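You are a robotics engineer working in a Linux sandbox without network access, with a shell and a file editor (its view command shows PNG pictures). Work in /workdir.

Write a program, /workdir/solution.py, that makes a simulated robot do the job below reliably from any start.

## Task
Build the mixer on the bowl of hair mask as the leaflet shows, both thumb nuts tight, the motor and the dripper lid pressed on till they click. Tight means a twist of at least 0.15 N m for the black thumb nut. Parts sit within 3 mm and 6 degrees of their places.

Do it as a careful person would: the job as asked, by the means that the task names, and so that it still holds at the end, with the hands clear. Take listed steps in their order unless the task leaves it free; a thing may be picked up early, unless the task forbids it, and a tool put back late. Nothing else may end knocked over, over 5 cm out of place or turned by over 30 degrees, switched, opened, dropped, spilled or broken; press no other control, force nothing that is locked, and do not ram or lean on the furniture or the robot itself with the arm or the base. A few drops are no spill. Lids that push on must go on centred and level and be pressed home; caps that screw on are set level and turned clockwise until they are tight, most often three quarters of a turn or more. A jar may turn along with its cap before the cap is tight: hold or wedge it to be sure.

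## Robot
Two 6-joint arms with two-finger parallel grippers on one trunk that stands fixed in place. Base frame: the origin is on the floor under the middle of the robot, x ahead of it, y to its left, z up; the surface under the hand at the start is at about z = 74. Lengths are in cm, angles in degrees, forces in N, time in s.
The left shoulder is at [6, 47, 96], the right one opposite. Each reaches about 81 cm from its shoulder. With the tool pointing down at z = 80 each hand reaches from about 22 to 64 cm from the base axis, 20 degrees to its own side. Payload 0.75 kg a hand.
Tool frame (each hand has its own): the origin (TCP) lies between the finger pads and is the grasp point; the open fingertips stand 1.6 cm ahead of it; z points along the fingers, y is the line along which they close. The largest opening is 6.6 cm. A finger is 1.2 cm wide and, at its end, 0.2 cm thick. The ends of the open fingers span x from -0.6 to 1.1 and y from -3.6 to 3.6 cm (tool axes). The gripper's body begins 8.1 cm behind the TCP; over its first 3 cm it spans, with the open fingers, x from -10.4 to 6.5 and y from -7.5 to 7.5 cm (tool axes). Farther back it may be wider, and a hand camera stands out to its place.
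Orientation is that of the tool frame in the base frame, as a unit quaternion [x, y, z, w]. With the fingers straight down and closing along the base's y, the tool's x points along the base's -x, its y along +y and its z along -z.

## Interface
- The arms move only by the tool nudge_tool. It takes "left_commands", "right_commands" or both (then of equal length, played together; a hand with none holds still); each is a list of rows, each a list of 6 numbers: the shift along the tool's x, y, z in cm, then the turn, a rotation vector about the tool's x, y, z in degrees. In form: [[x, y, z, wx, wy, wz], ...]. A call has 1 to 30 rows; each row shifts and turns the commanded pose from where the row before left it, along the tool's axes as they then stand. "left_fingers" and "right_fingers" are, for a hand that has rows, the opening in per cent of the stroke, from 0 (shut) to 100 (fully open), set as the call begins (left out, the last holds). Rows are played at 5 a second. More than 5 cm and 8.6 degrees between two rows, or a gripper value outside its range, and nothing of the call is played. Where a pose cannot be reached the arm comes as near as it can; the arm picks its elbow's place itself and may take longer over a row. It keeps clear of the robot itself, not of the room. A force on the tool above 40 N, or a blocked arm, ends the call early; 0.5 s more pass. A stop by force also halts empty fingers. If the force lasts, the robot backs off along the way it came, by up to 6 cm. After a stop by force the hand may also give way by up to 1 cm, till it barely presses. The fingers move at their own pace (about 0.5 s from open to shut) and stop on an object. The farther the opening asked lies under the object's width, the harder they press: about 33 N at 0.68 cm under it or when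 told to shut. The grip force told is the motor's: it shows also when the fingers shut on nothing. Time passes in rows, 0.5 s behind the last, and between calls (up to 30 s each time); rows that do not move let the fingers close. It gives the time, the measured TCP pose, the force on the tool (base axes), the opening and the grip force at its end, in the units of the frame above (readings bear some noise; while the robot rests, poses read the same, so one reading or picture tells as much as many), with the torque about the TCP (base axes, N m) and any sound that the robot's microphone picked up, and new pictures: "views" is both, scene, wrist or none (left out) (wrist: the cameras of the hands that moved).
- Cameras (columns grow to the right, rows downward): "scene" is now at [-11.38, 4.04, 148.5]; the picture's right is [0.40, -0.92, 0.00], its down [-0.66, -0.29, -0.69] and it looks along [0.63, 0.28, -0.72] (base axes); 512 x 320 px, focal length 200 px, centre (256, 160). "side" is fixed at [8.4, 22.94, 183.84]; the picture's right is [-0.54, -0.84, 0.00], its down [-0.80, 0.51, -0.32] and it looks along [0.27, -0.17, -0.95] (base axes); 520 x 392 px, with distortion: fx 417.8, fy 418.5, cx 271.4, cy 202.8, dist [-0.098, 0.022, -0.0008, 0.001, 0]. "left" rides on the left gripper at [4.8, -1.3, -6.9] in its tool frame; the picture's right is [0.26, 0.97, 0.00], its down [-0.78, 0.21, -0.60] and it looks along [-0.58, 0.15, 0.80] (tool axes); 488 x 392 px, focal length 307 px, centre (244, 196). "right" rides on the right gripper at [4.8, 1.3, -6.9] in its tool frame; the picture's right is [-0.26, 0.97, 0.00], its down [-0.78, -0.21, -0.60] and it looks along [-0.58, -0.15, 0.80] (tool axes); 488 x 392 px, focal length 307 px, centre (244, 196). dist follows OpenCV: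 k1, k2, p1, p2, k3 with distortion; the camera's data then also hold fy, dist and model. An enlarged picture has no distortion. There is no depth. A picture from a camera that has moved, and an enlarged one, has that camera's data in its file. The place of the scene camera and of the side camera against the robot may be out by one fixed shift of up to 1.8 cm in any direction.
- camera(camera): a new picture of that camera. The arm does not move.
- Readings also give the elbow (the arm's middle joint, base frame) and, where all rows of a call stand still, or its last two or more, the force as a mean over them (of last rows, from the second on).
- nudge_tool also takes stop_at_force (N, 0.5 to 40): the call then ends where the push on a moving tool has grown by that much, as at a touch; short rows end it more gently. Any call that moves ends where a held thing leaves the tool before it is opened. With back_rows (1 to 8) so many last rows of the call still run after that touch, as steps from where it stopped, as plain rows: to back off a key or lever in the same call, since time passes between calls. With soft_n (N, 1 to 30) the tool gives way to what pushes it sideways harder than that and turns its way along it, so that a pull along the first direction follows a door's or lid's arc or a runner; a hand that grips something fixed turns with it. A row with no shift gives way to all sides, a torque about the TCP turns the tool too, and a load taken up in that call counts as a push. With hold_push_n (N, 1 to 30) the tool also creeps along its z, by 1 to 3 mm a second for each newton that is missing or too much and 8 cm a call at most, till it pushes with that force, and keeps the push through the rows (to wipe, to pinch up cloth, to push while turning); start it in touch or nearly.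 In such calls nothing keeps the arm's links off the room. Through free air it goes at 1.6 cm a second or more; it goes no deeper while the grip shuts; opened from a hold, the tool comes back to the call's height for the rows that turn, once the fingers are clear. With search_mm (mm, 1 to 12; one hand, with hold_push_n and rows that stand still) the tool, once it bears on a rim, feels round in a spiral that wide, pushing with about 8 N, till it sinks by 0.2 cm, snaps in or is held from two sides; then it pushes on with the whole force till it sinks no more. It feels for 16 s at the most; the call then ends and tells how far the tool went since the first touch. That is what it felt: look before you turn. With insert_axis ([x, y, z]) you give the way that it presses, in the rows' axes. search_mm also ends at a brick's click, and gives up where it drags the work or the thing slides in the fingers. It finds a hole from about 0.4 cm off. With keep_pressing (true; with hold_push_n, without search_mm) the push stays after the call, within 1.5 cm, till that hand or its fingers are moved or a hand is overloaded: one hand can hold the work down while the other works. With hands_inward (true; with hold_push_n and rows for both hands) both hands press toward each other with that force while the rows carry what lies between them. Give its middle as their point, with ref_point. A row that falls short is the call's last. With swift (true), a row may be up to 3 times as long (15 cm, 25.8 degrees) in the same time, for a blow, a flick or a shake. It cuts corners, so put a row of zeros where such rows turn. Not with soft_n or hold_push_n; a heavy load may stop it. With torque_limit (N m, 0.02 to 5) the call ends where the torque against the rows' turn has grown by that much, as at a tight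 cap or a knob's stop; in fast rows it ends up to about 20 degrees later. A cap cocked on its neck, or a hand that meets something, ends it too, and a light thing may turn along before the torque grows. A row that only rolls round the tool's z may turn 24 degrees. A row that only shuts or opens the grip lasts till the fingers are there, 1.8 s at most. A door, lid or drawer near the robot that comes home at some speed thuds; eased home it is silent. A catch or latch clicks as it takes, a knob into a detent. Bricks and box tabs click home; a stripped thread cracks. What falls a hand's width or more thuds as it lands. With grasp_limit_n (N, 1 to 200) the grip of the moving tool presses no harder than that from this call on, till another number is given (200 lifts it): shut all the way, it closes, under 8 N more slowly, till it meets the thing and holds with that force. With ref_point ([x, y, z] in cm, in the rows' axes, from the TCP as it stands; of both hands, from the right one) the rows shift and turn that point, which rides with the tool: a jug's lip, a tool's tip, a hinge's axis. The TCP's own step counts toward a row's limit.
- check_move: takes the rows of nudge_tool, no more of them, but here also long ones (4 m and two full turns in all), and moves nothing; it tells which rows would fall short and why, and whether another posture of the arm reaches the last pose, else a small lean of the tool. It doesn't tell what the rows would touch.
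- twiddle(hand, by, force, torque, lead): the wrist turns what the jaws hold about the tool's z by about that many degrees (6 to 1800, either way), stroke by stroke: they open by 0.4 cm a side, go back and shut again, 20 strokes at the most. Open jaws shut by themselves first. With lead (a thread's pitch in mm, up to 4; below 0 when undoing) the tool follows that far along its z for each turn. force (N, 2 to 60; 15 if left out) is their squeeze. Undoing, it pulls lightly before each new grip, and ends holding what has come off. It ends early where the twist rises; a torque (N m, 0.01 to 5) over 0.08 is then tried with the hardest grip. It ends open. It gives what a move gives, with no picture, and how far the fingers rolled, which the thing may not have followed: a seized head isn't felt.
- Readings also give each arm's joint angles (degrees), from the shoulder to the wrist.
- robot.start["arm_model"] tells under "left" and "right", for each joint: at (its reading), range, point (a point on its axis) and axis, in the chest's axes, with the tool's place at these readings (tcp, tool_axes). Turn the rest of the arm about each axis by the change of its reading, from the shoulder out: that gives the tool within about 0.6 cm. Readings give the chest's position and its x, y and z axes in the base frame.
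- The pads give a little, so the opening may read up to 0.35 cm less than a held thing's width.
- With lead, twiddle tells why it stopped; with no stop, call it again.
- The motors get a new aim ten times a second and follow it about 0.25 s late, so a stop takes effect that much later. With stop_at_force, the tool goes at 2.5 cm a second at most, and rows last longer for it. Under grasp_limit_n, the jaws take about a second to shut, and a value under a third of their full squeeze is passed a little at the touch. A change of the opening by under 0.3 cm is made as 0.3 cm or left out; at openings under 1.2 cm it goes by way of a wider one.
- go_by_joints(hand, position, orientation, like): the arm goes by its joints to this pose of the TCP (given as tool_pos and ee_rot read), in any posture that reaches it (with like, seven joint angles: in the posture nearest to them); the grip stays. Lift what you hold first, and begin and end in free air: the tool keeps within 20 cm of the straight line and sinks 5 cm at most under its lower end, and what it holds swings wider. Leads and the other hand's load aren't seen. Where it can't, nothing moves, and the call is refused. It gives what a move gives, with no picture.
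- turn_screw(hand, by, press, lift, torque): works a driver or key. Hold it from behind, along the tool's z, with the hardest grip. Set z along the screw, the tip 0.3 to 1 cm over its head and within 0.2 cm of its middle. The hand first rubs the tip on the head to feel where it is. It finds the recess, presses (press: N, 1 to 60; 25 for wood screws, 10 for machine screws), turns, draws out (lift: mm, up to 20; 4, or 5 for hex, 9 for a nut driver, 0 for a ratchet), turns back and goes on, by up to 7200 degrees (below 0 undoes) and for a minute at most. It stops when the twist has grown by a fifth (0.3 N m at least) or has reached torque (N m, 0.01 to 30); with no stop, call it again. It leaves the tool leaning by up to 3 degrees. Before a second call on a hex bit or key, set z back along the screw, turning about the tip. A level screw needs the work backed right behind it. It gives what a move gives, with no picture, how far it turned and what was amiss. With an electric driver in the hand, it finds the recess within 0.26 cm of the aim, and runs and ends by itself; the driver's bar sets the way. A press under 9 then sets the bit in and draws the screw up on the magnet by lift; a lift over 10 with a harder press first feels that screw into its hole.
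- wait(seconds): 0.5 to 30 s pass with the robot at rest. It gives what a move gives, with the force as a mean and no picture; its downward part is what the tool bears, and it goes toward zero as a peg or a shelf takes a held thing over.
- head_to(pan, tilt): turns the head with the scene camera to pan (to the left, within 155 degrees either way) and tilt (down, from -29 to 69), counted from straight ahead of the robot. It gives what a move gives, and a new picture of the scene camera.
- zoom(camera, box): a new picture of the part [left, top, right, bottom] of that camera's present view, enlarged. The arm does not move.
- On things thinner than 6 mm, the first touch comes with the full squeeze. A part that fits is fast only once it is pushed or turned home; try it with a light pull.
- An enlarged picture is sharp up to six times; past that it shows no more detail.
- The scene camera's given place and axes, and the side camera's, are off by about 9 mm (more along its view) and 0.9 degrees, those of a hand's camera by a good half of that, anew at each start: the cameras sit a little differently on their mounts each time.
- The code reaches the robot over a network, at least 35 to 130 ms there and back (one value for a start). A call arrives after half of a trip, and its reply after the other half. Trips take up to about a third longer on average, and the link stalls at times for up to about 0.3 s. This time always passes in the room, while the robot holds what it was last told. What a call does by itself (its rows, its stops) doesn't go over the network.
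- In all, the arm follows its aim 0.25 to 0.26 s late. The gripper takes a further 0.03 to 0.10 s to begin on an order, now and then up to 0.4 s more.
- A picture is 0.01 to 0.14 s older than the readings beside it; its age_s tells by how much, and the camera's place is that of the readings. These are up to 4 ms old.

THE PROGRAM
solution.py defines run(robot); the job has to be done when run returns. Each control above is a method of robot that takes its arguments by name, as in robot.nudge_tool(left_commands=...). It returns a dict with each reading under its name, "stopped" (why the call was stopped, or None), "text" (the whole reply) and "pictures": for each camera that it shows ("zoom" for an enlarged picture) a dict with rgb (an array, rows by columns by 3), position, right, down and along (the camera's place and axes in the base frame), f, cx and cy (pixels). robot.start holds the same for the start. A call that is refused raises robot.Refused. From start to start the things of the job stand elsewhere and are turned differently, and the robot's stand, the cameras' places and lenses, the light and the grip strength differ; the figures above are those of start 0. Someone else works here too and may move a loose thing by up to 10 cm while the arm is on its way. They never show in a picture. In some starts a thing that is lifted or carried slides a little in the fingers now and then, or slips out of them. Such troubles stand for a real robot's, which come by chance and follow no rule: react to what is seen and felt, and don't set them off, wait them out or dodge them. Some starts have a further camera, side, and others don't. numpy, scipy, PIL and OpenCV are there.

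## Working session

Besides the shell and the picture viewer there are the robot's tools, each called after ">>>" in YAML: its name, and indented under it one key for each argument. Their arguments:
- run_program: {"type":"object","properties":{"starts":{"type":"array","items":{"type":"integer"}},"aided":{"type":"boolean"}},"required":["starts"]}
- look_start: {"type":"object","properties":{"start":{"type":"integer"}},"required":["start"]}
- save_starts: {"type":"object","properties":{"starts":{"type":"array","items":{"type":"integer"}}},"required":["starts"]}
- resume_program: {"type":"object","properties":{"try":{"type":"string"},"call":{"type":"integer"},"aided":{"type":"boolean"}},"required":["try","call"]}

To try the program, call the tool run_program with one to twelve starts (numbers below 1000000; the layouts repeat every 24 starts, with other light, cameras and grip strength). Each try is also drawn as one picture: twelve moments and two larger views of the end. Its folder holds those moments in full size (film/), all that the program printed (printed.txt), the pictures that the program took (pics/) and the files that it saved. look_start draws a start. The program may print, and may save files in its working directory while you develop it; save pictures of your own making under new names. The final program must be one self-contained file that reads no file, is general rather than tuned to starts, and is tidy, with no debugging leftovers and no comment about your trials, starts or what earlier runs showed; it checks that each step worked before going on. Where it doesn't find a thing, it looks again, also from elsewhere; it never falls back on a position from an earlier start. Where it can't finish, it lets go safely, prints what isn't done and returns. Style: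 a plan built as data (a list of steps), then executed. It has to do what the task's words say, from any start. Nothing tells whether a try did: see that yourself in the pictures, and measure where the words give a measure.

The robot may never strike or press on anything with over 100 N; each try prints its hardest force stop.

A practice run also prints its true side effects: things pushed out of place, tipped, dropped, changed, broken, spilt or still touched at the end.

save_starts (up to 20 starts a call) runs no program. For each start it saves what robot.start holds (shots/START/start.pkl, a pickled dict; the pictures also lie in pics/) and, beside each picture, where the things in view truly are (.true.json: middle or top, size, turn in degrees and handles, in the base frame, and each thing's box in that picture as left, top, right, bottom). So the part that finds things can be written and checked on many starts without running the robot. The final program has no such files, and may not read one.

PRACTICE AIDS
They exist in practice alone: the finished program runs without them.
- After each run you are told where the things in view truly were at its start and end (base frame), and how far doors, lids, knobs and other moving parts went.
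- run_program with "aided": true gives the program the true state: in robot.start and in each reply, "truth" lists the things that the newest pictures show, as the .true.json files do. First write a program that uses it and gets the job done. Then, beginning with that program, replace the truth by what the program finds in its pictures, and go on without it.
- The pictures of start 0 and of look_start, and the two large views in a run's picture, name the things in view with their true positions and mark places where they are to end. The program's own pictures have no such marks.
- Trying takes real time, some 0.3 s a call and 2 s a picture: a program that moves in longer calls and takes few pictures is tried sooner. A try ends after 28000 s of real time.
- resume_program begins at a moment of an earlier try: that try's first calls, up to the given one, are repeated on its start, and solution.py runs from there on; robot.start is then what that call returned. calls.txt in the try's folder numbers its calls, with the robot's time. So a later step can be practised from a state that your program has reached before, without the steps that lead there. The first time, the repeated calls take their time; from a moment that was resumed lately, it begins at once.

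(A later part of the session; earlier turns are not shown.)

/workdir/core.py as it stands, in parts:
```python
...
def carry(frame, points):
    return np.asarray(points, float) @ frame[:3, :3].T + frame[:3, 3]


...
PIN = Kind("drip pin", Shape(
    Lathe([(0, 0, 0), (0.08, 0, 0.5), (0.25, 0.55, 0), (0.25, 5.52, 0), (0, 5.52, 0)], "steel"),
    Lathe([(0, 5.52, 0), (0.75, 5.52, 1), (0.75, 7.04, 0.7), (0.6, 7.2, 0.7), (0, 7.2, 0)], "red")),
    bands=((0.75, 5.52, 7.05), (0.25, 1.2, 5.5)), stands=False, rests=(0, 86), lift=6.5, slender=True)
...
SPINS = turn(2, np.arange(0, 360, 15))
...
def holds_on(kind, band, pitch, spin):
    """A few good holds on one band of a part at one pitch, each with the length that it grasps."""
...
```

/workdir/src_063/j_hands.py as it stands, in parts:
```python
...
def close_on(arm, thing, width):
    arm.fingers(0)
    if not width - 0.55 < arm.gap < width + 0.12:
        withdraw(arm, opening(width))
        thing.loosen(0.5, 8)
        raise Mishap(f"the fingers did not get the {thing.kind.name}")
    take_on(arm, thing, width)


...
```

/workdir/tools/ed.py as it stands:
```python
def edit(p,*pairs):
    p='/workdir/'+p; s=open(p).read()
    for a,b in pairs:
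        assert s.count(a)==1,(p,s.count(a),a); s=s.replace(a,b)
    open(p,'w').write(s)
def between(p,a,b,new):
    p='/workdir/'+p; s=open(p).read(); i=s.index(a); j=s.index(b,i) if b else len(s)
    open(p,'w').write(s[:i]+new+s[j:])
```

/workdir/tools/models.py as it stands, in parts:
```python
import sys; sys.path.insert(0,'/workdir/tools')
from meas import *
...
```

```bash
cd /workdir; cat src/m_job.py
```

```text
# ---------------------------------------------------------------- the job


def stud_strain(bench, frame):
    """How awkward it is to turn the nuts, were the bowl at this frame."""
    tools = np.array([[frame @ shift(*xy, z) @ turn(1, 180) for z in (15, 19.5)] for xy in STUDS])
    return np.min([strain(arm.solve(tools) * (1, 1, 1, 1, 1, 0)).max(1) for arm in bench.arms], 0).max()


def draw_bowl_near(bench, step):
    """Where the hands can't get straight over the nuts, draws the bowl nearer by its rim."""
    bowl = bench.bowl
    for _ in range(3):
        if stud_strain(bench, bowl.frame) < 0.4:
            return
        bench.inspect(bench.left, bowl)
        others = [t.body for t in bench.things if t.root is not bowl]
        wall = np.array([(*xy, z, 0.3) for radius, z in ((6.1, 0.4), (6.5, 2.5), (7, 5), (7.5, 8.5)) for xy in ring(radius, 48)])
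        options = []
        for way in (shift(x, y) for x in np.arange(-20, 0.1, 1.0) for y in np.arange(-10, 14.1, 1.0)):
            if (way @ bowl.frame)[0, 3] > 37 and stud_strain(bench, shift(0.7, -0.7) @ way @ bowl.frame) < 0.3:
                sweep = np.array([shift(*share * way[:3, 3]) @ bowl.frame for share in (0.25, 0.5, 0.75, 1)])
                room = room_for(spread_balls(sweep, wall), others, 2.0).min()
                if room > 0.3:
                    options.append((length(way[:3, 3]) - 1.5 * room, way))
        if not options:
            raise Mishap("there is no room to draw the bowl nearer")
        way = min(options, key=lambda option: option[0])[1]
        side = turn(2, np.degrees(np.arctan2(way[1, 3], way[0, 3])) - yaw_of(bowl.frame)) @ shift(7.5, 0, 8.4)
        holds = inverse(np.array([side @ turn(1, 180 + lean) @ turn(2, np.array([90, -90])) for lean in (6, 13, 20)]))
        onward = reach_costs(bench, bench.left, bowl, holds, np.full(3, 1.2), way @ bowl.frame, 1.0)
        arm, hold, width = easiest(bench, bowl, Grips(holds, np.full(3, 1.2), np.array([0, 0.4, 1.0])), onward)
        reach_for(bench, arm, bowl, hold, width)
        arm.fingers(0)
        start = arm.frame
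        arm.glide(way @ start, 0.12, free=False)
        bowl.local = shift(*(arm.frame - start)[:2, 3]) @ bowl.local
        bowl.loosen((0.5, 0.5, 0.01), (0.01, 0.01, 8))
        arm.relax()
        withdraw(arm, opening(width))
        bench.inspect(arm, bowl, 2)
    if stud_strain(bench, bowl.frame) >= 0.4:
        raise Mishap("the bowl stays too far away")


def put_away(bench, arm):
    """Frees a hand. The drip pin would roll, so it goes back into its holder where that can be done."""
    thing, board = arm.load, bench.boards[0]
    if thing.kind is PIN:
        step = Step("drip pin put away", None, seats=(PIN_IN_HOLDER,), entry=5.6, slides=3.3)
        with suppress(Mishap):
            check_load(bench, arm)
            move, seat = Ways(bench, thing, step, board).next_move(arm)
            if move == "fit":
                with Descent(bench, arm, step, board, seat) as descent:
                    lay(descent)
                thing.attach(None, thing.frame, doubt(0.3, 2.0))
                return
    if arm.load:
        put_down(bench, arm)
    else:
        lose(bench, thing)


def hook_nearer(bench, thing):
    """Puts the drip pin into the hole of a part that no hand gets at, and slides the part to a better place."""
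    pin, corners = bench.all(PIN)[0], carry(thing.frame, thing.kind.shape.hull)
    seat = inverse(thing.frame) @ shift(*thing.centre[:2], corners[:, 2].min() + 0.5)
    with bring(bench, pin, Step("hook", None, seats=(seat,), entry=np.ptp(corners[:, 2]) - 0.5, slant=70), thing) as descent:
        arm = descent.arm
        way = slide_way(bench, arm, thing, descent.tool(0))
        descent.line_up()
        descent.feel_down()
        start = arm.frame
        arm.glide(way @ start, 0.15, free=False)
        thing.local = shift(*(arm.frame - start)[:2, 3]) @ thing.local
        thing.stir(0.3, 20.0)
    put_away(bench, arm)


def fetch_nearer(bench, thing):
    """Gets a part that no good grip reaches to where the hands have more choice."""
    holed = thing.kind in (NUT, BUSH, ORANGE, BLUE, CAP, DRIPPER) and abs(wrap(tilt_of(thing.frame), 180)) < 12
    try:
        grip = rough_grip(bench, thing)
    except Mishap:
        if not holed:
            raise
        grip = None
    if holed and (grip is None or len(thing.failed_grips) % 3 == 2):
        hook_nearer(bench, thing)
    else:
        lift_nearer(bench, thing, *grip)


def bring(bench, thing, step, base):
    """Takes a part from where it lies to the hand that can fit it. Gives the descent that is left to do."""
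    if thing.missing:
        search(bench, thing)
    ways = None
    for _ in range(8):
        arm = next((arm for arm in bench.arms if arm.load), None)
        if arm is None:
            arm = bench.left if thing.centre[1] > 3 else bench.right
            bench.park(arm.mate)
            if thing.parent is None:
                identify(bench, arm, thing)
            else:
                bench.inspect(arm, thing, 2)
            lift = max(thing.kind.lift, step.entry + 0.5 if thing.parent else 0)
            ways = Ways(bench, thing, step, base)
            grip = ways.first_grip(lift)
            if grip is None:
                fetch_nearer(bench, thing)
                continue
            arm, hold, width = grip
            pick(bench, arm, thing, hold, width, lift)
        ways = ways or Ways(bench, thing, step, base)
        move, target = ways.next_move(arm)
        if move == "fit":
            return Descent(bench, arm, step, base, target)
        {"stage": stage, "pass": hand_over}[move](bench, arm, target)
    raise Mishap(f"the {thing.kind.name} does not get to its place")


def mount(bench, step):
    """Fetches a part and puts it on its seat."""
    spare = [thing for thing in bench.all(step.kind) if thing not in bench.fitted.values()]
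    thing = min(spare, key=lambda t: (t.parent is None, t.bottom < ALOFT, t.missing, t.tries,
                                      length(t.centre - bench.bowl.centre)))
    thing.tries += 1
    if not any(arm.load for arm in bench.arms):
        bench.park(bench.right)
        bench.inspect(bench.left, bench.fitted[step.base])
    with bring(bench, thing, step, bench.fitted[step.base]) as descent:
        thing.seat = descent.seat
        try:
            step.finish(descent)
        except Lost:
            if descent.arm.load or descent.height > step.entry + 1:
                raise
            descent.slipped_on()
    check_seat(bench, descent.arm, thing, step.proud)
    bench.fitted[step.name] = thing
    if step.kind is LID and thing.seat[0, 0] < 0:
        bench.fitted["beater 1"], bench.fitted["beater 2"] = bench.fitted["beater 2"], bench.fitted["beater 1"]


@dataclass
class Step:
    name: str
    action: object
    base: str = "bowl"    # the fitted part that carries the new one, or that the step works on
    kind: Kind = None
    seats: tuple = ()     # the new part's frame in its base's; either one where there are two
    entry: float = 0.0    # how far above its seat it first may touch
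    finish: object = lay
    proud: float = 0.0    # how far above its seat it may stay for now
    slant: float = 110    # the greatest angle between the hand and the part's axis
    guide: str = ""       # the shaft that it slides down on
    slides: float = 0.0   # from how far above its seat it slides home by itself
    tries: int = 8
    vital: bool = True    # the work can't go on without it


PLAN = [
    Step("survey of the bench", survey, tries=3),
    Step("pins in the bowl", find_pins, tries=3),
    Step("bowl within reach", draw_bowl_near, tries=1, vital=False),
    *[Step(f"beater {n}", mount, "bowl", BEATER, (shift(*xy, 1.3),), entry=2.5) for n, xy in enumerate(SHAFTS, 1)],
    Step("bowl within reach, with the beaters out of its way", draw_bowl_near, tries=3, vital=False),
    Step("lid", mount, "bowl", LID, (shift(z=9.3), shift(z=9.3) @ turn(2, 180)), entry=3.8),
    *[Step(f"bush {n}", mount, "lid", BUSH, (shift(*xy, -0.49),), entry=3.0, guide=f"beater {n}")
      for n, xy in enumerate(SHAFTS, 1)],
    *[Step(f"orange gear {n}", mount, "lid", ORANGE, (shift(*xy, 0.91),), entry=1.6, guide=f"beater {n}")
      for n, xy in enumerate(SHAFTS, 1)],
    Step("blue gear", mount, "lid", BLUE, (shift(*DRIVE, 0.9),), entry=2.4),
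    Step("cover", mount, "lid", COVER, (shift(),), entry=4.2, proud=0.1),
    Step("thumb nut 1", mount, "lid", NUT, (shift(*STUDS[0], 3.26),), entry=0.9, finish=start_nut, proud=THREAD, slant=5),
    Step("thumb nut 1 tight", tighten_nut, "thumb nut 1", tries=4),
    Step("thumb nut 2", mount, "lid", NUT, (shift(*STUDS[1], 3.26),), entry=0.9, finish=start_nut, proud=THREAD, slant=5),
    Step("thumb nut 2 tight", tighten_nut, "thumb nut 2", tries=4),
    Step("thumb nut 1 still tight", tighten_nut, "thumb nut 1", tries=3, vital=False),
    Step("lid turned back", turn_lid_back, "cover", tries=2, vital=False),
    Step("lid square on the bowl", square_lid, "cover", tries=2, vital=False),
    Step("motor", mount, "cover", MOTOR, (shift(*DRIVE, 3.26),), entry=1.6, finish=snap_on, proud=0.2, slant=50),
    Step("motor clicked", press_home, "motor", tries=2, vital=False),
    Step("dripper", mount, "lid", DRIPPER, (shift(*SPOUT, -1.2),), entry=1.2),
    Step("dripper lid", mount, "dripper", CAP, (shift(z=5.7),), entry=0.5, finish=snap_on, proud=0.2, slant=50),
    Step("dripper lid clicked", press_home, "dripper lid", tries=2, vital=False),
    Step("drip pin", mount, "dripper lid", PIN, (shift(z=1.5 - 5.52),), entry=5.6, slant=95, slides=3.3),
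    Step("lid still square", square_lid, "motor", tries=2, vital=False),
]


def take_back(bench, thing):
    """Counts a part as not fitted any more."""
    for name in [name for name, fitted in bench.fitted.items() if fitted is thing is not bench.bowl]:
        del bench.fitted[name]
        bench.done.discard(name)


def lose(bench, thing):
    """Gives a thing up as missing, unless fitted parts ride on it that would hide it. A clicked lid goes with its dripper."""
    capped = [cap for cap in bench.all(CAP) if cap.clicked and cap in bench.fitted.values()]
    thing = thing.parent if thing in capped else thing
    if all(t.parent is not thing or t.kind is BEATER or t in capped for t in bench.fitted.values()):
        for rider in bench.things:
            if rider.parent is thing and rider not in bench.fitted.values():
                lose(bench, rider)
        fall = 0.0 if thing.root is bench.bowl else max(thing.bottom - TABLE_Z, 0)
        thing.false_places.append(thing.centre[:2])
        thing.attach(None, shift(z=-fall) @ thing.frame, doubt(1.0, 10.0))
        thing.missing = True
        take_back(bench, thing)


def reseat(bench):
    """Takes the mixer's parts that seem well off their seats to be on them after all. Tells whether there were any."""
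    astray = [part for part in bench.kin(bench.bowl)
              if length(difference(part.local, part.seat)[:3]) > 0.8 or tilt_of(part.local) > 7]
    for part in astray:
        part.attach(part.parent, part.seat, doubt(0.1, 2.0))
    return bool(astray)


def back_off(bench, arm):
    """Takes a hand out of a tight place, upward or backward."""
    for _ in range(2):
        ways = np.array([arm.joints, arm.raised(arm.joints, 4), arm.solve(arm.frame @ shift(z=-4))])
        halves = bench.clearance(arm, (ways + arm.joints) / 2, limit=1.5)
        room = np.where(np.isfinite(strain(ways)), bench.clearance(arm, ways, limit=1.5) + halves, -np.inf)
        if room.argmax():
            arm.follow([ways[room.argmax()]], 0.3, free=False)


def recover(bench, mishap, start_anew):
    """Gets the hands clear after a mishap, and finds again what was lost."""
    for arm in sorted(bench.arms, key=lambda arm: bool(arm.load)):
        thing = arm.load
        if thing:
            arm.fingers(0)
            if arm.shut_on_nothing:
                let_go(arm)
                lose(bench, thing)
        back_off(bench, arm)
    for arm in bench.arms:
        if arm.load and start_anew:
            with suppress(Mishap):
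                put_away(bench, arm)
    lost = mishap.thing if isinstance(mishap, Lost) and mishap.thing.parent not in bench.arms else None
    if lost and lost.root is not bench.bowl:
        lose(bench, lost)
    if lost or start_anew or any(thing.missing for thing in bench.things):
        view = overlook(bench)
        if not follow_bowl(bench, view) and lost and not lost.missing and not reseat(bench):
            lose(bench, lost)
        review(bench, bench.head, view)
    if bench.bowl.missing:
        search(bench, bench.bowl)


def execute(bench, plan):
    """Works through the plan, always at the first step that isn't done. Gives the names of the steps that failed."""
    setbacks, passed_over = Counter(), []
    while todo := [step for step in plan if step.name not in bench.done and step.name not in passed_over]:
        step = todo[0]
        try:
            for arm in bench.arms:
                if arm.load and arm.load.kind is not step.kind:
                    put_away(bench, arm)
            step.action(bench, step)
            bench.done.add(step.name)
        except (*TROUBLES, bench.robot.Refused) as mishap:
            print(f"{step.name}: {mishap}")
            setbacks[step.name] += 1
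            with suppress(*TROUBLES, bench.robot.Refused):
                recover(bench, mishap, setbacks[step.name] % 3 == 0)
            if setbacks[step.name] >= step.tries:
                if step.vital:
                    break
                passed_over.append(step.name)
        for dripper in bench.all(DRIPPER):
            if tilt_of(dripper.local) > 7:
                take_back(bench, dripper)
    return [step.name for step in plan if step.name not in bench.done]


def run(robot):
    bench = Bench(robot)
    undone = execute(bench, PLAN)
    for arm in bench.arms:
        with suppress(*TROUBLES, robot.Refused):
            if arm.load:
                put_away(bench, arm)
            bench.park(arm)
    print("Not done: " + ", ".join(undone) if undone else "The mixer is built.")
```

```bash
cd /workdir; cat src/k_fit.py
```

```text
# ---------------------------------------------------------------- fitting a part

PROBES = np.vstack([ring(0.12, 4, 45), ring(0.22, 8), ring(0.34, 8, 22)])
STEP_DOWN = 0.45
PLAINLY = 0.3       # the score of a match that leaves no doubt
THREAD = 0.72       # how far above its seat a nut takes the thread
PITCH = 0.1
NUT_DEPTH = TIP + 0.6
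NUT_GAP = 3.4
SWING = 156.0       # how far the hand rolls to either side in a stroke
SNUG = 0.12         # readings of the twist (N m), which hold some friction too
TIGHT = 0.25
WELL_TIGHT = 0.33
PLAY = 11.0         # how far the lid turns either way on the bowl; from farther, the beaters make it spring back


def seat_error(thing, seat):
    """How far a part is from a frame in the room: sideways, upward and in angle."""
    miss = inverse(seat) @ thing.frame
    return length(miss[:2, 3]), float(miss[2, 3]), max(tilt_of(miss), abs(yaw_of(miss)) * thing.kind.keyed)


def check_seat(bench, arm, thing, proud=0.0):
    """Makes sure that a part sits where it belongs, or at most so much higher."""
    def sits():
        aside, above, angle = seat_error(thing, thing.parent.frame @ thing.seat)
        return aside < 0.5 and above < proud + 0.3 and angle < 6

    bench.look(arm, thing.parent, [other for other in bench.kin(thing.parent) if other is not thing])
    if (bench.look(arm, thing) or 0) < PLAINLY or not sits():
        bench.inspect(arm, thing, 2, PLAINLY)
        if not sits():
            raise Mishap(f"the {thing.kind.name} does not sit right")


class Descent:
    """The way of a held part down on to its seat."""

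    def __init__(self, bench, arm, step, base, seat):
        self.bench, self.arm, self.step, self.base, self.seat = bench, arm, step, base, seat
        self.thing, self.aside = arm.load, np.zeros(2)

    def __enter__(self):
        self.bench.park(self.arm.mate)
        self.bench.travel(self.arm, self.arm.solve(self.tool(self.step.entry + 2)))
        return self

    def __exit__(self, *_):
        """A part that is still in the hand is drawn straight up and clear."""
        if self.arm.load and self.height < self.step.entry + 0.5:
            self.arm.glide(shift(z=self.step.entry + 1.2 - self.height) @ self.arm.frame, 0.2, free=False)

    def tool(self, height):
        place = self.base.frame @ self.seat @ shift(z=height)
        if self.step.guide:
            shaft = self.bench.fitted[self.step.guide].frame
            top = carry(shaft, (0, 0, min(carry(inverse(shaft), place[:3, 3])[2], BEATER.shape.hull[:, 2].max())))
            place = shift(*(top - place[:3, 3])[:2] * np.clip((height - 0.6) / (self.step.entry - 1.2), 0, 1)) @ place
        return shift(*self.aside) @ place @ inverse(self.thing.local)

    @property
    def height(self):
        return seat_error(self.thing, self.base.frame @ self.seat)[1]

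    def hover(self, height, within=0.04):
        self.arm.glide(self.tool(height))
        self.arm.settle(self.tool(height), self.thing.local[:3, 3], within)

    def line_up(self):
        bench, arm = self.bench, self.arm
        self.hover(self.step.entry + 2.0, 0.1)
        check_load(bench, arm)
        if bench.look(arm, self.base, bench.kin(self.base)) == 0:
            raise Lost(self.base)
        if np.isinf(strain(arm.solve(self.tool(0)))) or length(difference(self.tool(self.step.entry + 2.0), arm.frame)[:3]) > 2:
            raise Mishap(f"the {self.thing.kind.name} is not over its place")
        self.hover(self.step.entry + 0.3)

    def sink(self, height):
        """Goes down toward a height, and tells whether the way was free."""
        stopped = self.arm.glide(self.tool(height), 0.15, free=False)
        check_grip(self.arm)
        return not stopped and self.height - height < (0.25 if self.arm.push > 5.5 else 0.8)

    def feel_down(self, end=0.0):
        """Lowers the part step by step. Where it is held up, lifts it a little and tries again a hair to the side."""
        probes, aim = list(PROBES), self.height
        while self.height > end + 0.15:
            aim = max(min(aim, self.height) - STEP_DOWN, min(end - 0.2, aim - 0.15))
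            if not self.sink(aim):
                aim = self.height
                if aim < max(end + 0.28, self.step.slides):
                    break
                self.arm.glide(self.tool(aim + 0.3), 0.3, free=False)
                if not probes:
                    raise Mishap(f"the {self.thing.kind.name} does not go on")
                self.aside = probes.pop(0)
                self.arm.settle(self.tool(aim + 0.2), self.thing.local[:3, 3], 0.04, 2)

    def check_entered(self, play, height=np.inf):
        """Makes sure that the part has found its way, and has not just given way in the fingers."""
        check_load(self.bench, self.arm)
        self.bench.look(self.arm, self.base, self.bench.kin(self.base))
        aside, above, angle = seat_error(self.thing, self.base.frame @ self.seat)
        if aside > play or above > height or angle > 12:
            raise Mishap(f"the {self.thing.kind.name} has missed its place")

    def release(self):
        self.arm.glide(self.tool(self.height), 0.2, free=False)
        height = self.height
        let_go(self.arm, parent=self.base)
        self.thing.local = shift(z=-max(height, 0) * 0.7 - min(height, 0)) @ self.thing.local
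        self.thing.loosen((0, 0, 0.4 * max(height, 0)), 0)
        self.arm.glide(self.arm.frame @ shift(z=-BACK), 0.4, free=False)

    def slipped_on(self):
        """The part has left the fingers right over its seat, so that is where to look for it first."""
        self.thing.attach(self.base, self.seat @ shift(z=self.step.proud), doubt((0.1, 0.1, 0.3), 2.0))
        self.arm.glide(self.arm.frame @ shift(z=-BACK), 0.4, free=False)


def lay(descent):
    descent.line_up()
    if descent.step.slides:
        descent.feel_down(descent.step.entry - 1.5)
        descent.check_entered(0.5)
    descent.feel_down()
    descent.sink(max(descent.height - 0.55, -0.25))
    descent.release()


def press_till_click(arm, tool, point, forces):
    """Presses down harder and harder, unless the fingers slip. Tells whether a click was heard."""
    def clicked():
        return "snap" in arm.heard or "click" in arm.heard

    for force in forces:
        if clicked() or arm.frame[2, 3] < tool[2, 3] - 0.6 or arm.press(tool, -UP, force, point):
            break
    return clicked()


def snap_on(descent):
    arm, thing = descent.arm, descent.thing
    descent.line_up()
    arm.heard = ""
    descent.feel_down(0.12)
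    thing.clicked = press_till_click(arm, descent.tool(0.1), thing.local[:3, 3], (10, 15, 19, 23, 26, 29))
    descent.release()


def press_home(bench, step):
    """Presses a part that has not clicked yet with the fingertips, from above."""
    thing = bench.fitted[step.base]
    if not thing.clicked:
        bench.inspect(bench.left, thing)
        gap, top = thing.kind.face
        holds = np.array([shift(0.34 + 0.5 * np.sign(pitch), 0, TIP + 0.3) @ turn(1, 180 + pitch) @ shift(z=-top) @ SPINS
                          for pitch in (0, 12, -12, 24, -24)])
        arm, hold, width = easiest(bench, thing, Grips(holds, np.full(5, gap - 2 * LEEWAY), np.array([0, 0.3, 0.3, 0.8, 0.8])))
        reach_for(bench, arm, thing, hold, width)
        arm.heard, tool = "", arm.frame @ shift(z=0.3)
        thing.clicked = press_till_click(arm, tool, (0, 0, TIP), (8, 20, 26, 30, 33, 36, 40, 45))
        arm.glide(tool @ shift(z=-BACK), 0.3, free=False)
        check_seat(bench, arm, thing)
        if not thing.clicked:
            raise Mishap(f"no click of the {thing.kind.name} was heard")


def holds_nut(arm):
    return 1.6 < arm.gap < 2.5


def tighten(arm):
    """Bears down and turns on in small steps while the twist grows. Gives the greatest mean of two readings in a row."""
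    last, twists = 0.0, [0.0]
    while arm.rolled < SWING + 8 and twists[-1] < WELL_TIGHT and (len(twists) < 7 or max(twists[-4:]) > max(twists[:-4]) + 0.03):
        onward = linkage(arm.mirror, arm.aim)[-1] @ shift(z=np.clip((11 - arm.push) / 35, -0.1, 0.2)) @ turn(2, 3)
        if arm.send([postures(arm.mirror, onward)], rest=4) or not holds_nut(arm):
            break
        twists.append((last + arm.twist) / 2)
        last = arm.twist
    return max(twists)


def over_nut(arm, nut, height):
    """The posture in which the hand takes a nut on its stud, rolled back for a stroke."""
    joints = arm.solve(nut.parent.frame @ nut.seat @ shift(z=height + NUT_DEPTH) @ turn(1, 180))
    return np.r_[joints[:5], -arm.mirror * SWING]


def stroke(arm, tool, height, snug=False):
    """Turns a nut as far as the wrist goes, or till it resists. Gives its new height and the twist."""
    arm.press(tool, -UP, 7, PAD)
    twist = tighten(arm) if snug else 0.0
    for _ in range(12):
        if twist < SNUG and holds_nut(arm) and arm.rolled < SWING - 5:
            stopped = arm.roll(SWING - arm.rolled, 24 if height > 0.3 else 7, torque_limit=0.1)
            twist = tighten(arm) if holds_nut(arm) and (stopped or arm.twist > SNUG) else 0.0
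    return max(height - PITCH * (arm.rolled + SWING) / 360, 0), twist


def leave_nut(arm, nut, lid, height):
    """Eases off and opens the fingers. They stay round the nut, with their tips clear of the cover."""
    nut.attach(lid, nut.seat @ shift(z=height), doubt((0.02, 0.02, 0.2), 1.0))
    lid.loosen((0.08, 0.08, 0.01), (0.1, 0.1, 2.5))
    arm.send([arm.lead(arm.joints)], 0.5, 2, gap=NUT_GAP)
    sunk = arm.tool_at(over_nut(arm, nut, height))[2, 3] - arm.frame[2, 3]
    if sunk > 0.1:
        arm.glide(shift(z=sunk + 0.1) @ arm.frame, 0.3, free=False)


def start_nut(descent):
    """Sets a nut on its stud and gives it a first turn. From then on it must not be lifted: the lid would come along."""
    arm, nut = descent.arm, descent.thing
    descent.seat = descent.seat @ turn(2, SWING + arm.rolled)
    arm.roll(-SWING - arm.rolled)
    descent.line_up()
    descent.sink(THREAD - 0.1)
    try:
        descent.check_entered(0.25)
        height, _ = stroke(arm, descent.tool(THREAD), THREAD)
        descent.check_entered(0.3, THREAD + 0.02 + 0.02 * nut.tries)
    except Mishap:
        if arm.load:
            arm.roll(-SWING - 10 - arm.rolled)   # it may have caught the thread all the same
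        raise
    arm.load = None
    leave_nut(arm, nut, descent.base, height)
    nut.loosen((0.1, 0.1, 0.2), 2.0)
    withdraw(arm, NUT_GAP)


def tighten_nut(bench, step):
    """Runs a nut down its stud stroke by stroke, and turns it tight."""
    nut, lid, twist, enough = bench.fitted[step.base], bench.fitted["lid"], 0.0, TIGHT
    arm = min(bench.arms, key=lambda arm: strain(over_nut(arm, nut, BACK)))
    bench.park(arm.mate)
    bench.travel(arm, over_nut(arm, nut, BACK), NUT_GAP)
    bench.look(arm, lid, bench.all(COVER))
    if not bench.look(arm, nut):
        bench.inspect(arm, nut)
        bench.travel(arm, over_nut(arm, nut, BACK), NUT_GAP)
    height = float(np.clip((nut.local - nut.seat)[2, 3], 0, THREAD))
    arm.glide(arm.tool_at(over_nut(arm, nut, height)), 0.3)
    for _ in range(14):
        tool = arm.tool_at(over_nut(arm, nut, height))
        arm.settle(tool, PAD, 0.08, 2)
        arm.fingers(0)
        if not holds_nut(arm):
            break
        height, twist = stroke(arm, tool, height, twist >= SNUG or height < 0.1)
        held = holds_nut(arm)
        leave_nut(arm, nut, lid, height)
        if twist >= enough or not held:
            break
        enough = max(enough - 0.015 * (twist >= SNUG), 0.2)
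        arm.roll(-SWING - arm.rolled)
        bench.look(arm, nut, bench.all(COVER))
    withdraw(arm, NUT_GAP)
    nut.loosen((0.02, 0.02, 0.3), 0.1)
    lid.loosen((0.1, 0.1, 0.01), (0.1, 0.1, 3))
    check_seat(bench, arm, nut)
    if twist < enough:
        raise Mishap("the thumb nut does not get tight")


def lid_askew(bench, dragged=False):
    """Measures the lid's turn on the bowl. The bowl is hard to see there, and is taken to be centred and within the play."""
    bowl, lid, belief = bench.bowl, bench.fitted["lid"], bench.belief
    bench.inspect(bench.left, bench.fitted["cover"], 2)
    seen = yaw_of(inverse(lid.seat) @ lid.local)
    askew = -PLAY if dragged else float(np.clip(seen, -PLAY, PLAY))
    slip = turn(2, askew - seen) @ shift(*-lid.local[:2, 3])
    bowl.local, lid.local = bowl.local @ inverse(slip), slip @ lid.local
    under, centring = np.zeros((Belief.SIZE, 6)), np.eye(Belief.SIZE)
    under[lid.slot], under[bowl.slot] = np.eye(6), -np.linalg.solve(bowl.own_motion(lid.centre), lid.own_motion(lid.centre))
    centring[:, lid.slot] -= under * (1, 1, 0, 0, 0, dragged)
    belief.cov = centring @ belief.cov @ centring.T + under @ doubt((0.1, 0.1, 0), (0, 0, 0.5)) @ under.T
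    return askew


def turn_lid(bench, handle, askew, goal):
    """Takes what stands on the lid, and turns the lid about its middle from one angle on the bowl to another."""
    lid = bench.fitted["lid"]
    arm, hold, width = easiest(bench, handle, grips_of(handle.kind))
    reach_for(bench, arm, handle, hold, width)
    arm.fingers(0)
    tool = nudged(arm.frame, np.r_[0, 0, 0, 0, 0, goal - askew], lid.frame[:3, 3])
    for pace in (0.1, 0.5):
        arm.glide(tool, pace, free=False)
    withdraw(arm, opening(width))
    lid.attach(bench.bowl, lid.seat @ turn(2, np.clip(goal, -PLAY, PLAY)), doubt((0.15, 0.15, 0.05), (0.3, 0.3, 3.0)))


def turn_lid_back(bench, step):
    """Tightening drags the lid round on the bowl. Turns it on to the end of its play, and from there back to the middle."""
    for goal in (-PLAY - 7, 0.0):
        turn_lid(bench, bench.fitted[step.base], lid_askew(bench, dragged=True), goal)


def square_lid(bench, step):
    handle = bench.fitted[step.base]
    for attempt in range(4):
        askew = lid_askew(bench)
        if abs(askew) < (2.5 if handle.kind is COVER and attempt < 2 else 3.5):
            return
        if attempt < 3:
            turn_lid(bench, handle, askew, 0.0)
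    raise Mishap("the lid stays askew")
```

```bash
cd /workdir; cat > /tmp/e1.py <<'EOF'
import sys; sys.path.insert(0,'/workdir/tools')
from ed import edit
edit('src/j_hands.py', ("if not width - 0.55 < arm.gap < width + 0.12:", "if not min(width - 0.55, 0.82 * width) < arm.gap < width + 0.12:"))
EOF
python3 /tmp/e1.py; sed -n 100,153p src/h_table.py
cat > /tmp/t1.py <<'EOF'
import sys; sys.path.insert(0,'/workdir')
from core import *
for pitch in (-105,-90,-75,-60,-45,-30,-15,0,15,30,45,60,75,90,105):
    band=PIN.bands[0]
    out=[]
    for hold,g in holds_on(PIN,band,pitch,SPINS[0]):
        m=carry(hold,(0,0,(band[1]+band[2])/2))
        out.append(f"g{g:.2f} x{m[0]:.2f} z{m[2]:.2f}")
    print(pitch,out)
EOF
python3 /tmp/t1.py
```

```text
            leans = np.vstack([np.zeros((1, 2))] + [ring(15 * k, 6 * k) for k in range(1, int(lean / 7.5) + 1)])
            starts = [nudged(start, np.r_[0, 0, 0, frame[:3, :2] @ way], carry(frame, shape.centre))
                      for start in starts for way in leans]
        ray = carry(frame, shape.centre) - view.eye
        deep, swell = np.sqrt(unit(ray) @ unsure[:3, :3] @ unit(ray)), 6 * length(ray) / (shape.radius * scale)
        count = int(min(2.5 * deep / swell, 3))
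        starts = [shift(*unit(ray) * k * max(swell, 0.8 * deep)) @ start for start in starts for k in range(-count, count + 1)]
        if 2.5 * sideways * scale > 8 or len(starts) > 5:
            stride = 2 if sideways * scale < 30 else 4
            starts = [found for _, found in sorted((view.slide(shape, start, 3 * sideways * scale, stride) for start in starts),
                                                   key=lambda slid: -slid[0])[:3]] + [frame]
        warp = np.radians(min(lean, 6)) + 0.01 * np.sqrt(np.trace(unsure[:3, :3]))
        loose = scale * (min(sideways, 0.1) + warp * shape.radius)
        reaches = (20, 14, 8, 5, 3, 2) if loose > 10 else (12, 8, 4, 2) if loose > 4 else (7, 4, 2)
        fits = [fit_edges(view, shape, start, firm, reaches, frame) for start in starts]
        if loose > 4:
            fits.append(fit_edges(view, shape, frame, firm, (6, 4, 2)))
        expected = view.outline(shape, frame)[3].sum()
        for fit in fits:
            fit.score *= min(fit.seen / (0.7 * expected + 1), 1)
        away = [difference(fit.frame, frame, shape.centre) for fit in fits]
        return max(zip(fits, away), key=lambda pair: pair[0].score - 0.004 * pair[1] @ firm @ pair[1])[0]

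    def measure(self, camera, view, thing, least=0.33):
        """Finds a thing in a picture and takes that into the belief.

        Gives the score of the match, 0 if the thing isn't there, and None where too little of it can be seen."""
        shown, scale = self.shown(camera, view, thing), view.scale(thing.centre)
        slopes, unsure = self.unsureness(camera, thing, thing.centre, 2 * thing.kind.shape.radius * scale)
        enough = 12 + min(0.6 * scale * np.sqrt(np.trace(unsure[:3, :3])), 30)
        if thing.missing or shown < enough:
            return None
        fit = self.match(view, thing.kind, thing.frame, unsure)
        step = difference(fit.frame, thing.frame, thing.kind.shape.centre)
        surprise = step @ np.linalg.solve(unsure, step)
        if fit.score - 0.003 * max(surprise - 12, 0) < least or surprise > 60 or fit.seen < 0.9 * enough:
            return 0 if fit.seen > 60 else None
        self.belief.absorb(slopes, unsure, step, fit.spread)
        return fit.score - 0.002 * surprise

    def measure_fingers(self, arm, view):
        """The fingers in a picture tell how the camera sits on the hand."""
        shape, view.frame, view.screens = fingertips(round(arm.gap, 2)), arm.camera.frame, []
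        slopes, unsure = self.unsureness(arm.camera, arm, carry(arm.frame, shape.centre))
        fit = self.match(view, Kind("fingers", shape), arm.frame, unsure)
        if fit.score > 0.52:
            self.belief.absorb(slopes, unsure, difference(fit.frame, arm.frame, shape.centre), fit.spread)

    def shown(self, camera, view, thing):
        """How much of a thing's edges a picture should show."""
        view.frame, view.screens = camera.frame, self.screens(thing)
        return view.outline(*thing.body)[3].sum()

    def find(self, camera, view, *parts):
-105 ['g1.43 x0.30 z0.70', 'g0.84 x0.85 z1.05', 'g0.77 x0.85 z1.45', 'g1.07 x-0.25 z0.55']
-90 ['g1.43 x0.30 z0.70', 'g0.89 x0.87 z0.70', 'g0.94 x-0.26 z0.70']
-75 ['g1.45 x0.30 z0.70', 'g0.84 x-0.25 z1.05', 'g0.71 x-0.25 z1.45', 'g0.94 x0.85 z0.55']
-60 ['g1.48 x0.30 z0.70', 'g0.87 x-0.19 z1.18', 'g0.71 x-0.19 z1.58', 'g1.10 x0.79 z0.42']
-45 ['g0.84 x-0.10 z1.50', 'g0.61 x-0.10 z1.70', 'g1.53 x0.50 z0.90']
-30 ['g1.53 x0.30 z0.90', 'g0.54 x0.02 z1.79', 'g0.99 x0.02 z1.39']
-15 ['g0.92 x0.15 z1.45', 'g0.51 x0.15 z1.85', 'g1.53 x0.37 z0.83']
0 ['g0.89 x0.30 z1.46', 'g0.48 x0.30 z1.87', 'g1.53 x0.30 z0.82']
15 ['g0.92 x0.45 z1.45', 'g0.51 x0.45 z1.85', 'g1.53 x0.23 z0.83']
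30 ['g1.53 x0.30 z0.90', 'g0.54 x0.58 z1.79', 'g0.99 x0.58 z1.39']
45 ['g0.89 x0.70 z1.50', 'g0.61 x0.70 z1.70', 'g1.53 x0.10 z0.90']
60 ['g1.30 x-0.19 z0.42', 'g0.87 x0.79 z1.18', 'g0.79 x0.79 z1.58', 'g1.53 x0.06 z0.56']
75 ['g1.43 x0.30 z0.70', 'g0.84 x0.85 z1.05', 'g0.77 x0.85 z1.45', 'g1.07 x-0.25 z0.55']
90 ['g1.43 x0.30 z0.70', 'g0.94 x-0.27 z0.70', 'g0.89 x0.86 z0.70']
105 ['g1.45 x0.30 z0.70', 'g0.84 x-0.25 z1.05', 'g0.71 x-0.25 z1.45', 'g0.94 x0.85 z0.55']
```

```bash
cd /workdir; sed -n 56,203p src/j_hands.py; grep -n -B12 -A12 "does not go on" runs/063_start139/log.txt | cut -c1-220 | head -120
```

```text
    thing.attach(parent, frame if parent is None else inverse(parent.frame) @ frame, doubt(0.15, 3.0))


def reach_for(bench, arm, thing, hold, width):
    """Brings the open fingers round a thing."""
    planned = thing.frame

    def goal(back=0.0):
        return unspun(thing, planned) @ inverse(hold) @ shift(z=-back)

    clear = stand_off(thing.kind, hold)
    deep = clear > BACK and np.isfinite(strain(arm.solve(goal(clear + 0.5))))
    bench.park(arm.mate)
    bench.travel(arm, arm.solve(goal(clear + 0.5 if deep else BACK)), opening(width))
    if not bench.look(arm, thing):
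        raise Lost(thing)
    postures = arm.solve(np.array([goal(1.8), goal()]))
    moved = length(difference(thing.frame, planned, thing.kind.shape.centre)[:3])
    if moved > 1.5 or np.isinf(strain(postures)).any() or bench.clearance(arm, postures, without=[thing]).min() < 0:
        raise Mishap(f"the {thing.kind.name} lies otherwise than it seemed")
    if deep:
        arm.settle(goal(clear), within=0.12)
    arm.glide(goal(1.8))
    arm.settle(goal(1.5), within=0.08)
    arm.glide(goal(), 0.3, free=False)


def withdraw(arm, gap):
    arm.fingers(gap)
    arm.glide(arm.frame @ shift(z=-BACK), 0.4, free=False)


def pick(bench, arm, thing, hold, width, lift):
    thing.failed_grips.append(thing.frame @ inverse(hold))
    reach_for(bench, arm, thing, hold, width)
    close_on(arm, thing, width)
    thing.failed_grips.pop()
    arm.glide(shift(z=lift) @ arm.frame, 0.4, free=False)
    check_load(bench, arm)


def stage(bench, arm, frame):
    """Sets the held part down."""
    thing = arm.load
    bench.park(arm.mate)
    bench.travel(arm, arm.solve(shift(z=LIFT) @ frame @ inverse(thing.local)))
    check_load(bench, arm)
    tool = frame @ inverse(thing.local)
    arm.settle(shift(z=0.7) @ tool, within=0.1)
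    arm.glide(shift(z=-0.15) @ tool, 0.2, free=False)
    let_go(arm)
    thing.attach(None, frame, doubt((0.3, 0.3, 0.05), (1.0, 1.0, 5.0)))
    arm.glide(arm.frame @ shift(z=-BACK), free=False)


def put_down(bench, arm):
    """Lays a part on a free place, if possible in a way in which it rests, and takes it as missing."""
    thing, kind = arm.load, arm.load.kind
    bench.look(arm, thing)
    rests = np.concatenate([frames[::1 + len(frames) // 12] for frames in resting_frames(kind)[not kind.stands:]])
    rests = rests[:, None] @ SPINS[:1 if kind.keyed else None]
    bottom = min(shape.bottom(frame) for shape, frame in (thing.body, arm.body))
    hanging = SPINS[:, None] @ shift(*-thing.centre[:2], 0.4 - bottom) @ thing.frame
    frames = np.concatenate([rests.reshape(-1, 1, 4, 4), hanging])
    extra = np.r_[np.degrees(np.arccos(np.clip(rests[..., 2, 2], -1, 1))).ravel() / 60, np.full(len(hanging), 20)]
    radius = 0.7 * kind.shape.radius
    spots = free_spots(bench, thing, Kind("room", Shape(rod((0, 0, 0), UP, radius, None))), 6)
    holds, widths = thing.local @ inverse(frames), np.full(len(frames), arm.width)
    costs = [reach_costs(bench, arm, thing, holds, widths, spot, LIFT)[:, 0] + extra + rank / 2
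             for rank, spot in enumerate(spots)]
    if not spots or np.isinf(np.min(costs)):
        raise Mishap(f"there is no place to lay the {kind.name} down")
    spot, way = cheapest(costs)
    tool = spots[spot] @ frames[way, 0] @ inverse(thing.local)
    bench.park(arm.mate)
    bench.travel(arm, arm.solve(shift(z=LIFT) @ tool))
    planned = kind.shape.bottom(tool @ thing.local)
    bench.look(arm, thing)
    arm.glide(shift(z=max(planned - kind.shape.bottom(tool @ thing.local), 0)) @ tool, 0.2, free=False)
    let_go(arm)
    thing.missing = True
    arm.glide(arm.frame @ shift(z=-BACK), free=False)


def lift_nearer(bench, thing, arm, hold, width):
    """Takes a part with a rough grip, and lays it on a free place. An upturned cover is kept for the other hand."""
    thing.failed_grips.append(thing.frame @ inverse(hold))
    reach_for(bench, arm, thing, hold, width)
    arm.fingers(0)
    if arm.shut_on_nothing:
        withdraw(arm, opening(width))
        thing.missing = True
    else:
        take_on(arm, thing, width, False)
        thing.stir(0.3, 8.0)
        arm.glide(shift(z=LIFT) @ arm.frame, 0.4, free=False)
        if thing.kind is COVER and tilt_of(thing.frame) > 90:
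            check_load(bench, arm)
            return
        put_down(bench, arm)
    search(bench, thing)


def meeting(bench, giver, options):
    """Postures in which the two hands can meet, for the first of the taker's holds that allows it."""
    taker, thing = giver.mate, giver.load
    turns = np.array([turn(2, heading) @ turn(1, 180 - tilt) @ turn(2, roll) for tilt in (15, 40, 65, 90, 115)
                      for heading in giver.mirror * np.arange(30, 151, 30) for roll in range(0, 360, 30)])
    tools = np.concatenate([shift(*(point - carry(frame @ thing.local, thing.kind.shape.centre))) @ frame[None]
                            for point in MEETING_POINTS for frame in turns])
    for hold, width in options:
        others, far = tools @ thing.local @ inverse(hold), max(stand_off(thing.kind, hold) + 1.5, 5)
        mine = giver.solve(np.array([tools, tools @ shift(z=-5)]))
        theirs = taker.solve(np.array([others, others @ shift(z=-far)]))
        facing = np.maximum(0.5 - taker.mirror * others[:, 1, 2], 0) + np.maximum(0.5 - giver.mirror * tools[:, 1, 2], 0)
        cost = strain(mine).max(0) + strain(theirs).max(0) + 3 * facing
        cost += (np.abs(mine[0] - mine[1]).max(1) / 25) ** 2 + (np.abs(theirs[0] - theirs[1]).max(1) / (5 * far)) ** 2
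        for k in np.argsort(cost)[:30]:
            balls = np.vstack(spread_balls(np.array([tools[k], others[k] @ shift(z=-far)]), hand_balls(STROKE)))
            if cost[k] < 4 and room_for(balls, bench.bodies(), 3.0) > 2.5:
                return mine[0, k], hold, width, far
    raise Mishap(f"the hands find no way to pass the {thing.kind.name}")


def hand_over(bench, giver, options):
    taker, thing = giver.mate, giver.load
    joints, hold, width, far = meeting(bench, giver, options)
    bench.travel(giver, joints)
    planned = thing.frame

    def goal(back=0.0):
        return unspun(thing, planned) @ inverse(hold) @ shift(z=-back)

    bench.travel(taker, taker.solve(goal(far)), width + AJAR)
    check_load(bench, giver)
    for back, within in ((max(stand_off(thing.kind, hold), 2.5), 0.1), (1.2, 0.06)):
        bench.measure(taker.camera, bench.snap(taker, [thing]), thing)
        taker.glide(goal(back))
        taker.settle(goal(back), within=within)
    taker.glide(goal(), 0.3, free=False)
    close_on(taker, thing, width)
    giver.load = None
    giver.fingers(giver.width + AJAR)
    giver.glide(giver.frame @ shift(z=-5), 0.3, free=False)
    check_load(bench, taker)
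    bench.park(giver)


1517- 622   settle [-0.01  0.06  0.06 -0.03 -0.18  0.16]
1518- 623   sink to 0.84 at 1.29 aside [-0.13  0.32] off [-0.06 -0.01 -0.    0.39  0.25 -0.7 ] F [-4.6, 3.9, 6.8] gap 5.04
1519- 626   settle [-0.03 -0.03 -0.08 -0.14 -0.02 -0.15]
1520- 627   sink to 0.84 at 1.28 aside [-0.31  0.13] off [-0.04 -0.02 -0.    0.32 -0.08 -0.78] F [-4.1, 4.0, 6.9] gap 5.04
1521- 630   settle [ 0.05  0.01  0.02 -0.17 -0.26  0.22]
1522- 631   sink to 0.83 at 1.31 aside [-0.32 -0.13] off [-0.01 -0.06  0.    0.14  0.07 -0.54] F [0.0, -0.5, 7.6] gap 5.04
1523- 634   settle [ 0.04  0.07  0.08 -0.1   0.5   0.18]
1524- 635   sink to 0.86 at 1.22 aside [-0.13 -0.31] off [ 0.04  0.19  0.    1.22 -0.07 -0.97] F [7.5, -10.7, 8.2] gap 5.04
1525- 638   settle [-0.09  0.2  -0.06  0.35  0.38 -0.08]
1526- 639   sink to 0.77 at 1.23 aside [ 0.13 -0.32] off [-0.11  0.2   0.    0.47  0.67 -0.4 ] F [-6.8, 4.6, 8.3] gap 5.04
1527- 642   settle [-0.09  0.09  0.    0.23  0.49 -0.24]
1528- 643   sink to 0.78 at 1.21 aside [ 0.31 -0.13] off [-0.04  0.16  0.    0.72  0.39 -0.6 ] F [-13.0, 12.7, 7.0] gap 5.04
1529: 645 MISHAP cover: the cover does not go on
1530- 646   fingers left 0 -> 5.03 30.2
1531- 646 STEP cover
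1532- 646  travel left [ 48.  42.  59. -44.  93. 108.] short -0.2
1533- 647 FIT left cover pitch 47
1534- 648   settle [ 0.02 -0.08  0.04 -0.22 -0.32  0.21]
1535- 649   m l cover score 0.52 seen 125 step [-0.07 -0.14  0.16 -4.23  2.33  0.13] chi 23 true [-0.21  0.05 -0.11] tilt 5.0/3
1536- 653   settle [-0.01 -0.04 -0.04  0.1  -0.03 -0.03]
1537- 654   sink to 4.01 at 4.10 aside [0. 0.] off [ 0.05 -0.09  0.   -0.23 -0.27  0.06] F [0.5, -3.1, 3.8] gap 5.03
1538- 655   sink to 3.56 at 3.41 aside [0. 0.] off [ 0.03 -0.07  0.   -0.21  0.03 -0.01] F [-6.2, 6.6, 1.7] gap 5.03
1539- 656   sink to 2.96 at 2.74 aside [0. 0.] off [ 0.05 -0.04  0.   -0.09 -0.09  0.13] F [-9.5, 10.6, 0.6] gap 5.03
1540- 657   sink to 2.29 at 2.40 aside [0. 0.] off [ 0.11 -0.07  0.   -0.15 -0.3   0.19] F [1.1, -1.9, 2.9] gap 5.03
1541- 658   sink to 1.84 at 1.89 aside [0. 0.] off [ 0.11 -0.08  0.   -0.35 -0.36  0.04] F [-0.6, -0.8, 2.8] gap 5.03
--
1573- 717   settle [ 0.01  0.04  0.    0.17  0.2  -0.13]
1574- 718   sink to 0.78 at 1.23 aside [-0.13  0.32] off [-0.    0.1  -0.    0.36  0.3  -0.05] F [-0.5, -2.0, 6.8] gap 5.03
1575- 721   settle [-0.03  0.07  0.01  0.17  0.08 -0.07]
1576- 722   sink to 0.78 at 1.23 aside [-0.31  0.13] off [-0.05  0.11 -0.    0.58  0.06 -0.3 ] F [-7.2, 6.6, 9.3] gap 5.03
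1577- 724   settle [0.01 0.03 0.03 0.28 0.2  0.2 ]
1578- 725   sink to 0.78 at 1.17 aside [-0.32 -0.13] off [-0.15  0.05  0.    1.17  0.55 -1.47] F [6.1, -8.3, 9.1] gap 5.03
1579- 728   settle [ 0.01 -0.07 -0.04  0.03  0.01  0.  ]
1580- 729   sink to 0.72 at 1.23 aside [-0.13 -0.31] off [ 0.01  0.03  0.    0.52  0.04 -0.76] F [4.8, -8.2, 9.7] gap 5.03
1581- 732   settle [-0.05  0.09 -0.1   0.07  0.39  0.17]
1582- 733   sink to 0.78 at 1.20 aside [ 0.13 -0.32] off [ 0.02  0.15  0.    0.49  0.14 -0.16] F [0.1, -3.3, 8.5] gap 5.03
1583- 736   settle [-0.02  0.04  0.17  0.09  0.35 -0.12]
1584- 737   sink to 0.75 at 1.20 aside [ 0.31 -0.13] off [ 0.01  0.1   0.    0.58 -0.04 -0.43] F [0.9, -3.8, 9.1] gap 5.03
1585: 739 MISHAP cover: the cover does not go on
1586- 740   fingers left 0 -> 5.03 30.5
1587- 740 STEP cover
1588- 740  travel left [ 49.  44.  59. -48.  94. 109.] short -0.2
1589- 741 FIT left cover pitch 52
1590- 742   settle [-0.01  0.03 -0.05 -0.11 -0.29  0.14]
1591- 743   m l cover score 0.51 seen 124 step [-0.07 -0.14  0.19 -3.81  2.64  0.46] chi 22 true [-0.12  0.08 -0.06] tilt 4.7/3
1592- 748   settle [ 0.11 -0.04  0.02 -0.17 -0.22  0.14]
1593- 749   sink to 4.07 at 4.13 aside [0. 0.] off [-0.03 -0.02  0.   -0.11 -0.21  0.04] F [1.6, -1.5, 3.5] gap 5.03
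1594- 750   sink to 3.62 at 3.60 aside [0. 0.] off [-0.03 -0.02  0.    0.14 -0.02 -0.11] F [-3.4, 3.7, 3.0] gap 5.03
1595- 751   sink to 3.15 at 3.21 aside [0. 0.] off [ 0.02 -0.08  0.   -0.17 -0.31 -0.11] F [1.3, -2.1, 3.6] gap 5.03
1596- 752   sink to 2.70 at 2.74 aside [0. 0.] off [-0.03  0.   -0.   -0.17 -0.31 -0.13] F [0.8, -3.3, 3.6] gap 5.03
1597- 753   sink to 2.25 at 2.31 aside [0. 0.] off [-0.05  0.1  -0.    0.26  0.09 -0.24] F [-9.8, 12.5, 1.6] gap 5.03
--
1631- 814   sink to 0.84 at 1.28 aside [-0.13  0.32] off [ 0.12  0.01 -0.    0.31 -0.31 -0.49] F [4.1, -6.0, 7.8] gap 5.03
1632- 817   settle [-0.07 -0.01  0.08  0.09  0.09 -0.2 ]
1633- 818   sink to 0.83 at 1.27 aside [-0.31  0.13] off [ 0.02  0.05 -0.    0.34 -0.06 -0.26] F [-7.9, 7.9, 9.2] gap 5.03
1634- 821   settle [-0.07 -0.07 -0.07  0.06  0.13  0.1 ]
1635- 822   sink to 0.82 at 1.28 aside [-0.32 -0.13] off [ 0.04  0.07  0.    0.52  0.04 -0.38] F [-1.4, -0.7, 8.4] gap 5.03
1636- 825   settle [ 0.06 -0.07  0.04 -0.01 -0.18  0.02]
1637- 826   sink to 0.83 at 1.30 aside [-0.13 -0.31] off [ 0.07 -0.03  0.    0.22  0.06 -0.39] F [1.1, -3.1, 7.6] gap 5.03
1638- 829   settle [ 0.02  0.04 -0.01  0.06  0.27 -0.28]
1639- 830   sink to 0.85 at 1.26 aside [ 0.13 -0.32] off [ 0.07  0.09  0.    0.41 -0.19 -0.2 ] F [-7.9, 9.3, 7.7] gap 5.03
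1640- 833   settle [-0.03 -0.03 -0.03  0.06  0.03 -0.04]
1641- 834   moved mixer bowl [46.4, 17.8, 78.4] 130.0 -> [46.7, 17.8, 78.4] 129.0
1642- 834   sink to 0.81 at 1.28 aside [ 0.31 -0.13] off [-0.01  0.02  0.    0.08  0.11 -0.18] F [-8.0, 7.5, 7.8] gap 5.03
1643: 836 MISHAP cover: the cover does not go on
1644- 837   fingers left 0 -> 5.03 30.4
1645- 837 PUT AWAY left
1646- 837 PUT DOWN left
1647- 838   m l cover score 0.57 seen 130 step [-0.04 -0.05  0.2  -0.65  1.42  0.68] chi 11 true [-0.11  0.08 -0.02] tilt 1.8/2
1648- 838  travel left [  46.   48.   79.   81.   41. -111.] short -0.0
1649- 841   m l cover score 0.56 seen 129 step [-0.   -0.    0.01  0.04 -0.05  0.15] chi 0 true [-0.08 -0.06  0.  ] tilt 0.2/1
1650- 843   fingers left 6.2 -> 6.23 0.0
1651- 844  travel left [-20. -15. 100.   0.  85. -90.] short -0.2
1652- 858   m h lid score 0.64 seen 363 step [ 0.54  0.05 -0.02  0.02 -0.07 -5.75] chi 0 true [ 0.18 -0.04 -0.01] tilt 0.3/0
1653- 858 FOLLOW BOWL False [46.53 17.64 78.38] -51
1654- 858   spot motor [ 53.24 -17.09  77.06] tilt 89 true [-0.16 -0.09  0.06] 90 [0.7  0.7  0.22]
1655- 858   spot dripper [ 58.78 -24.24  77.91] tilt 1 true [-0.12 -0.24  0.01] 0 [0.63 0.63 0.42]
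```

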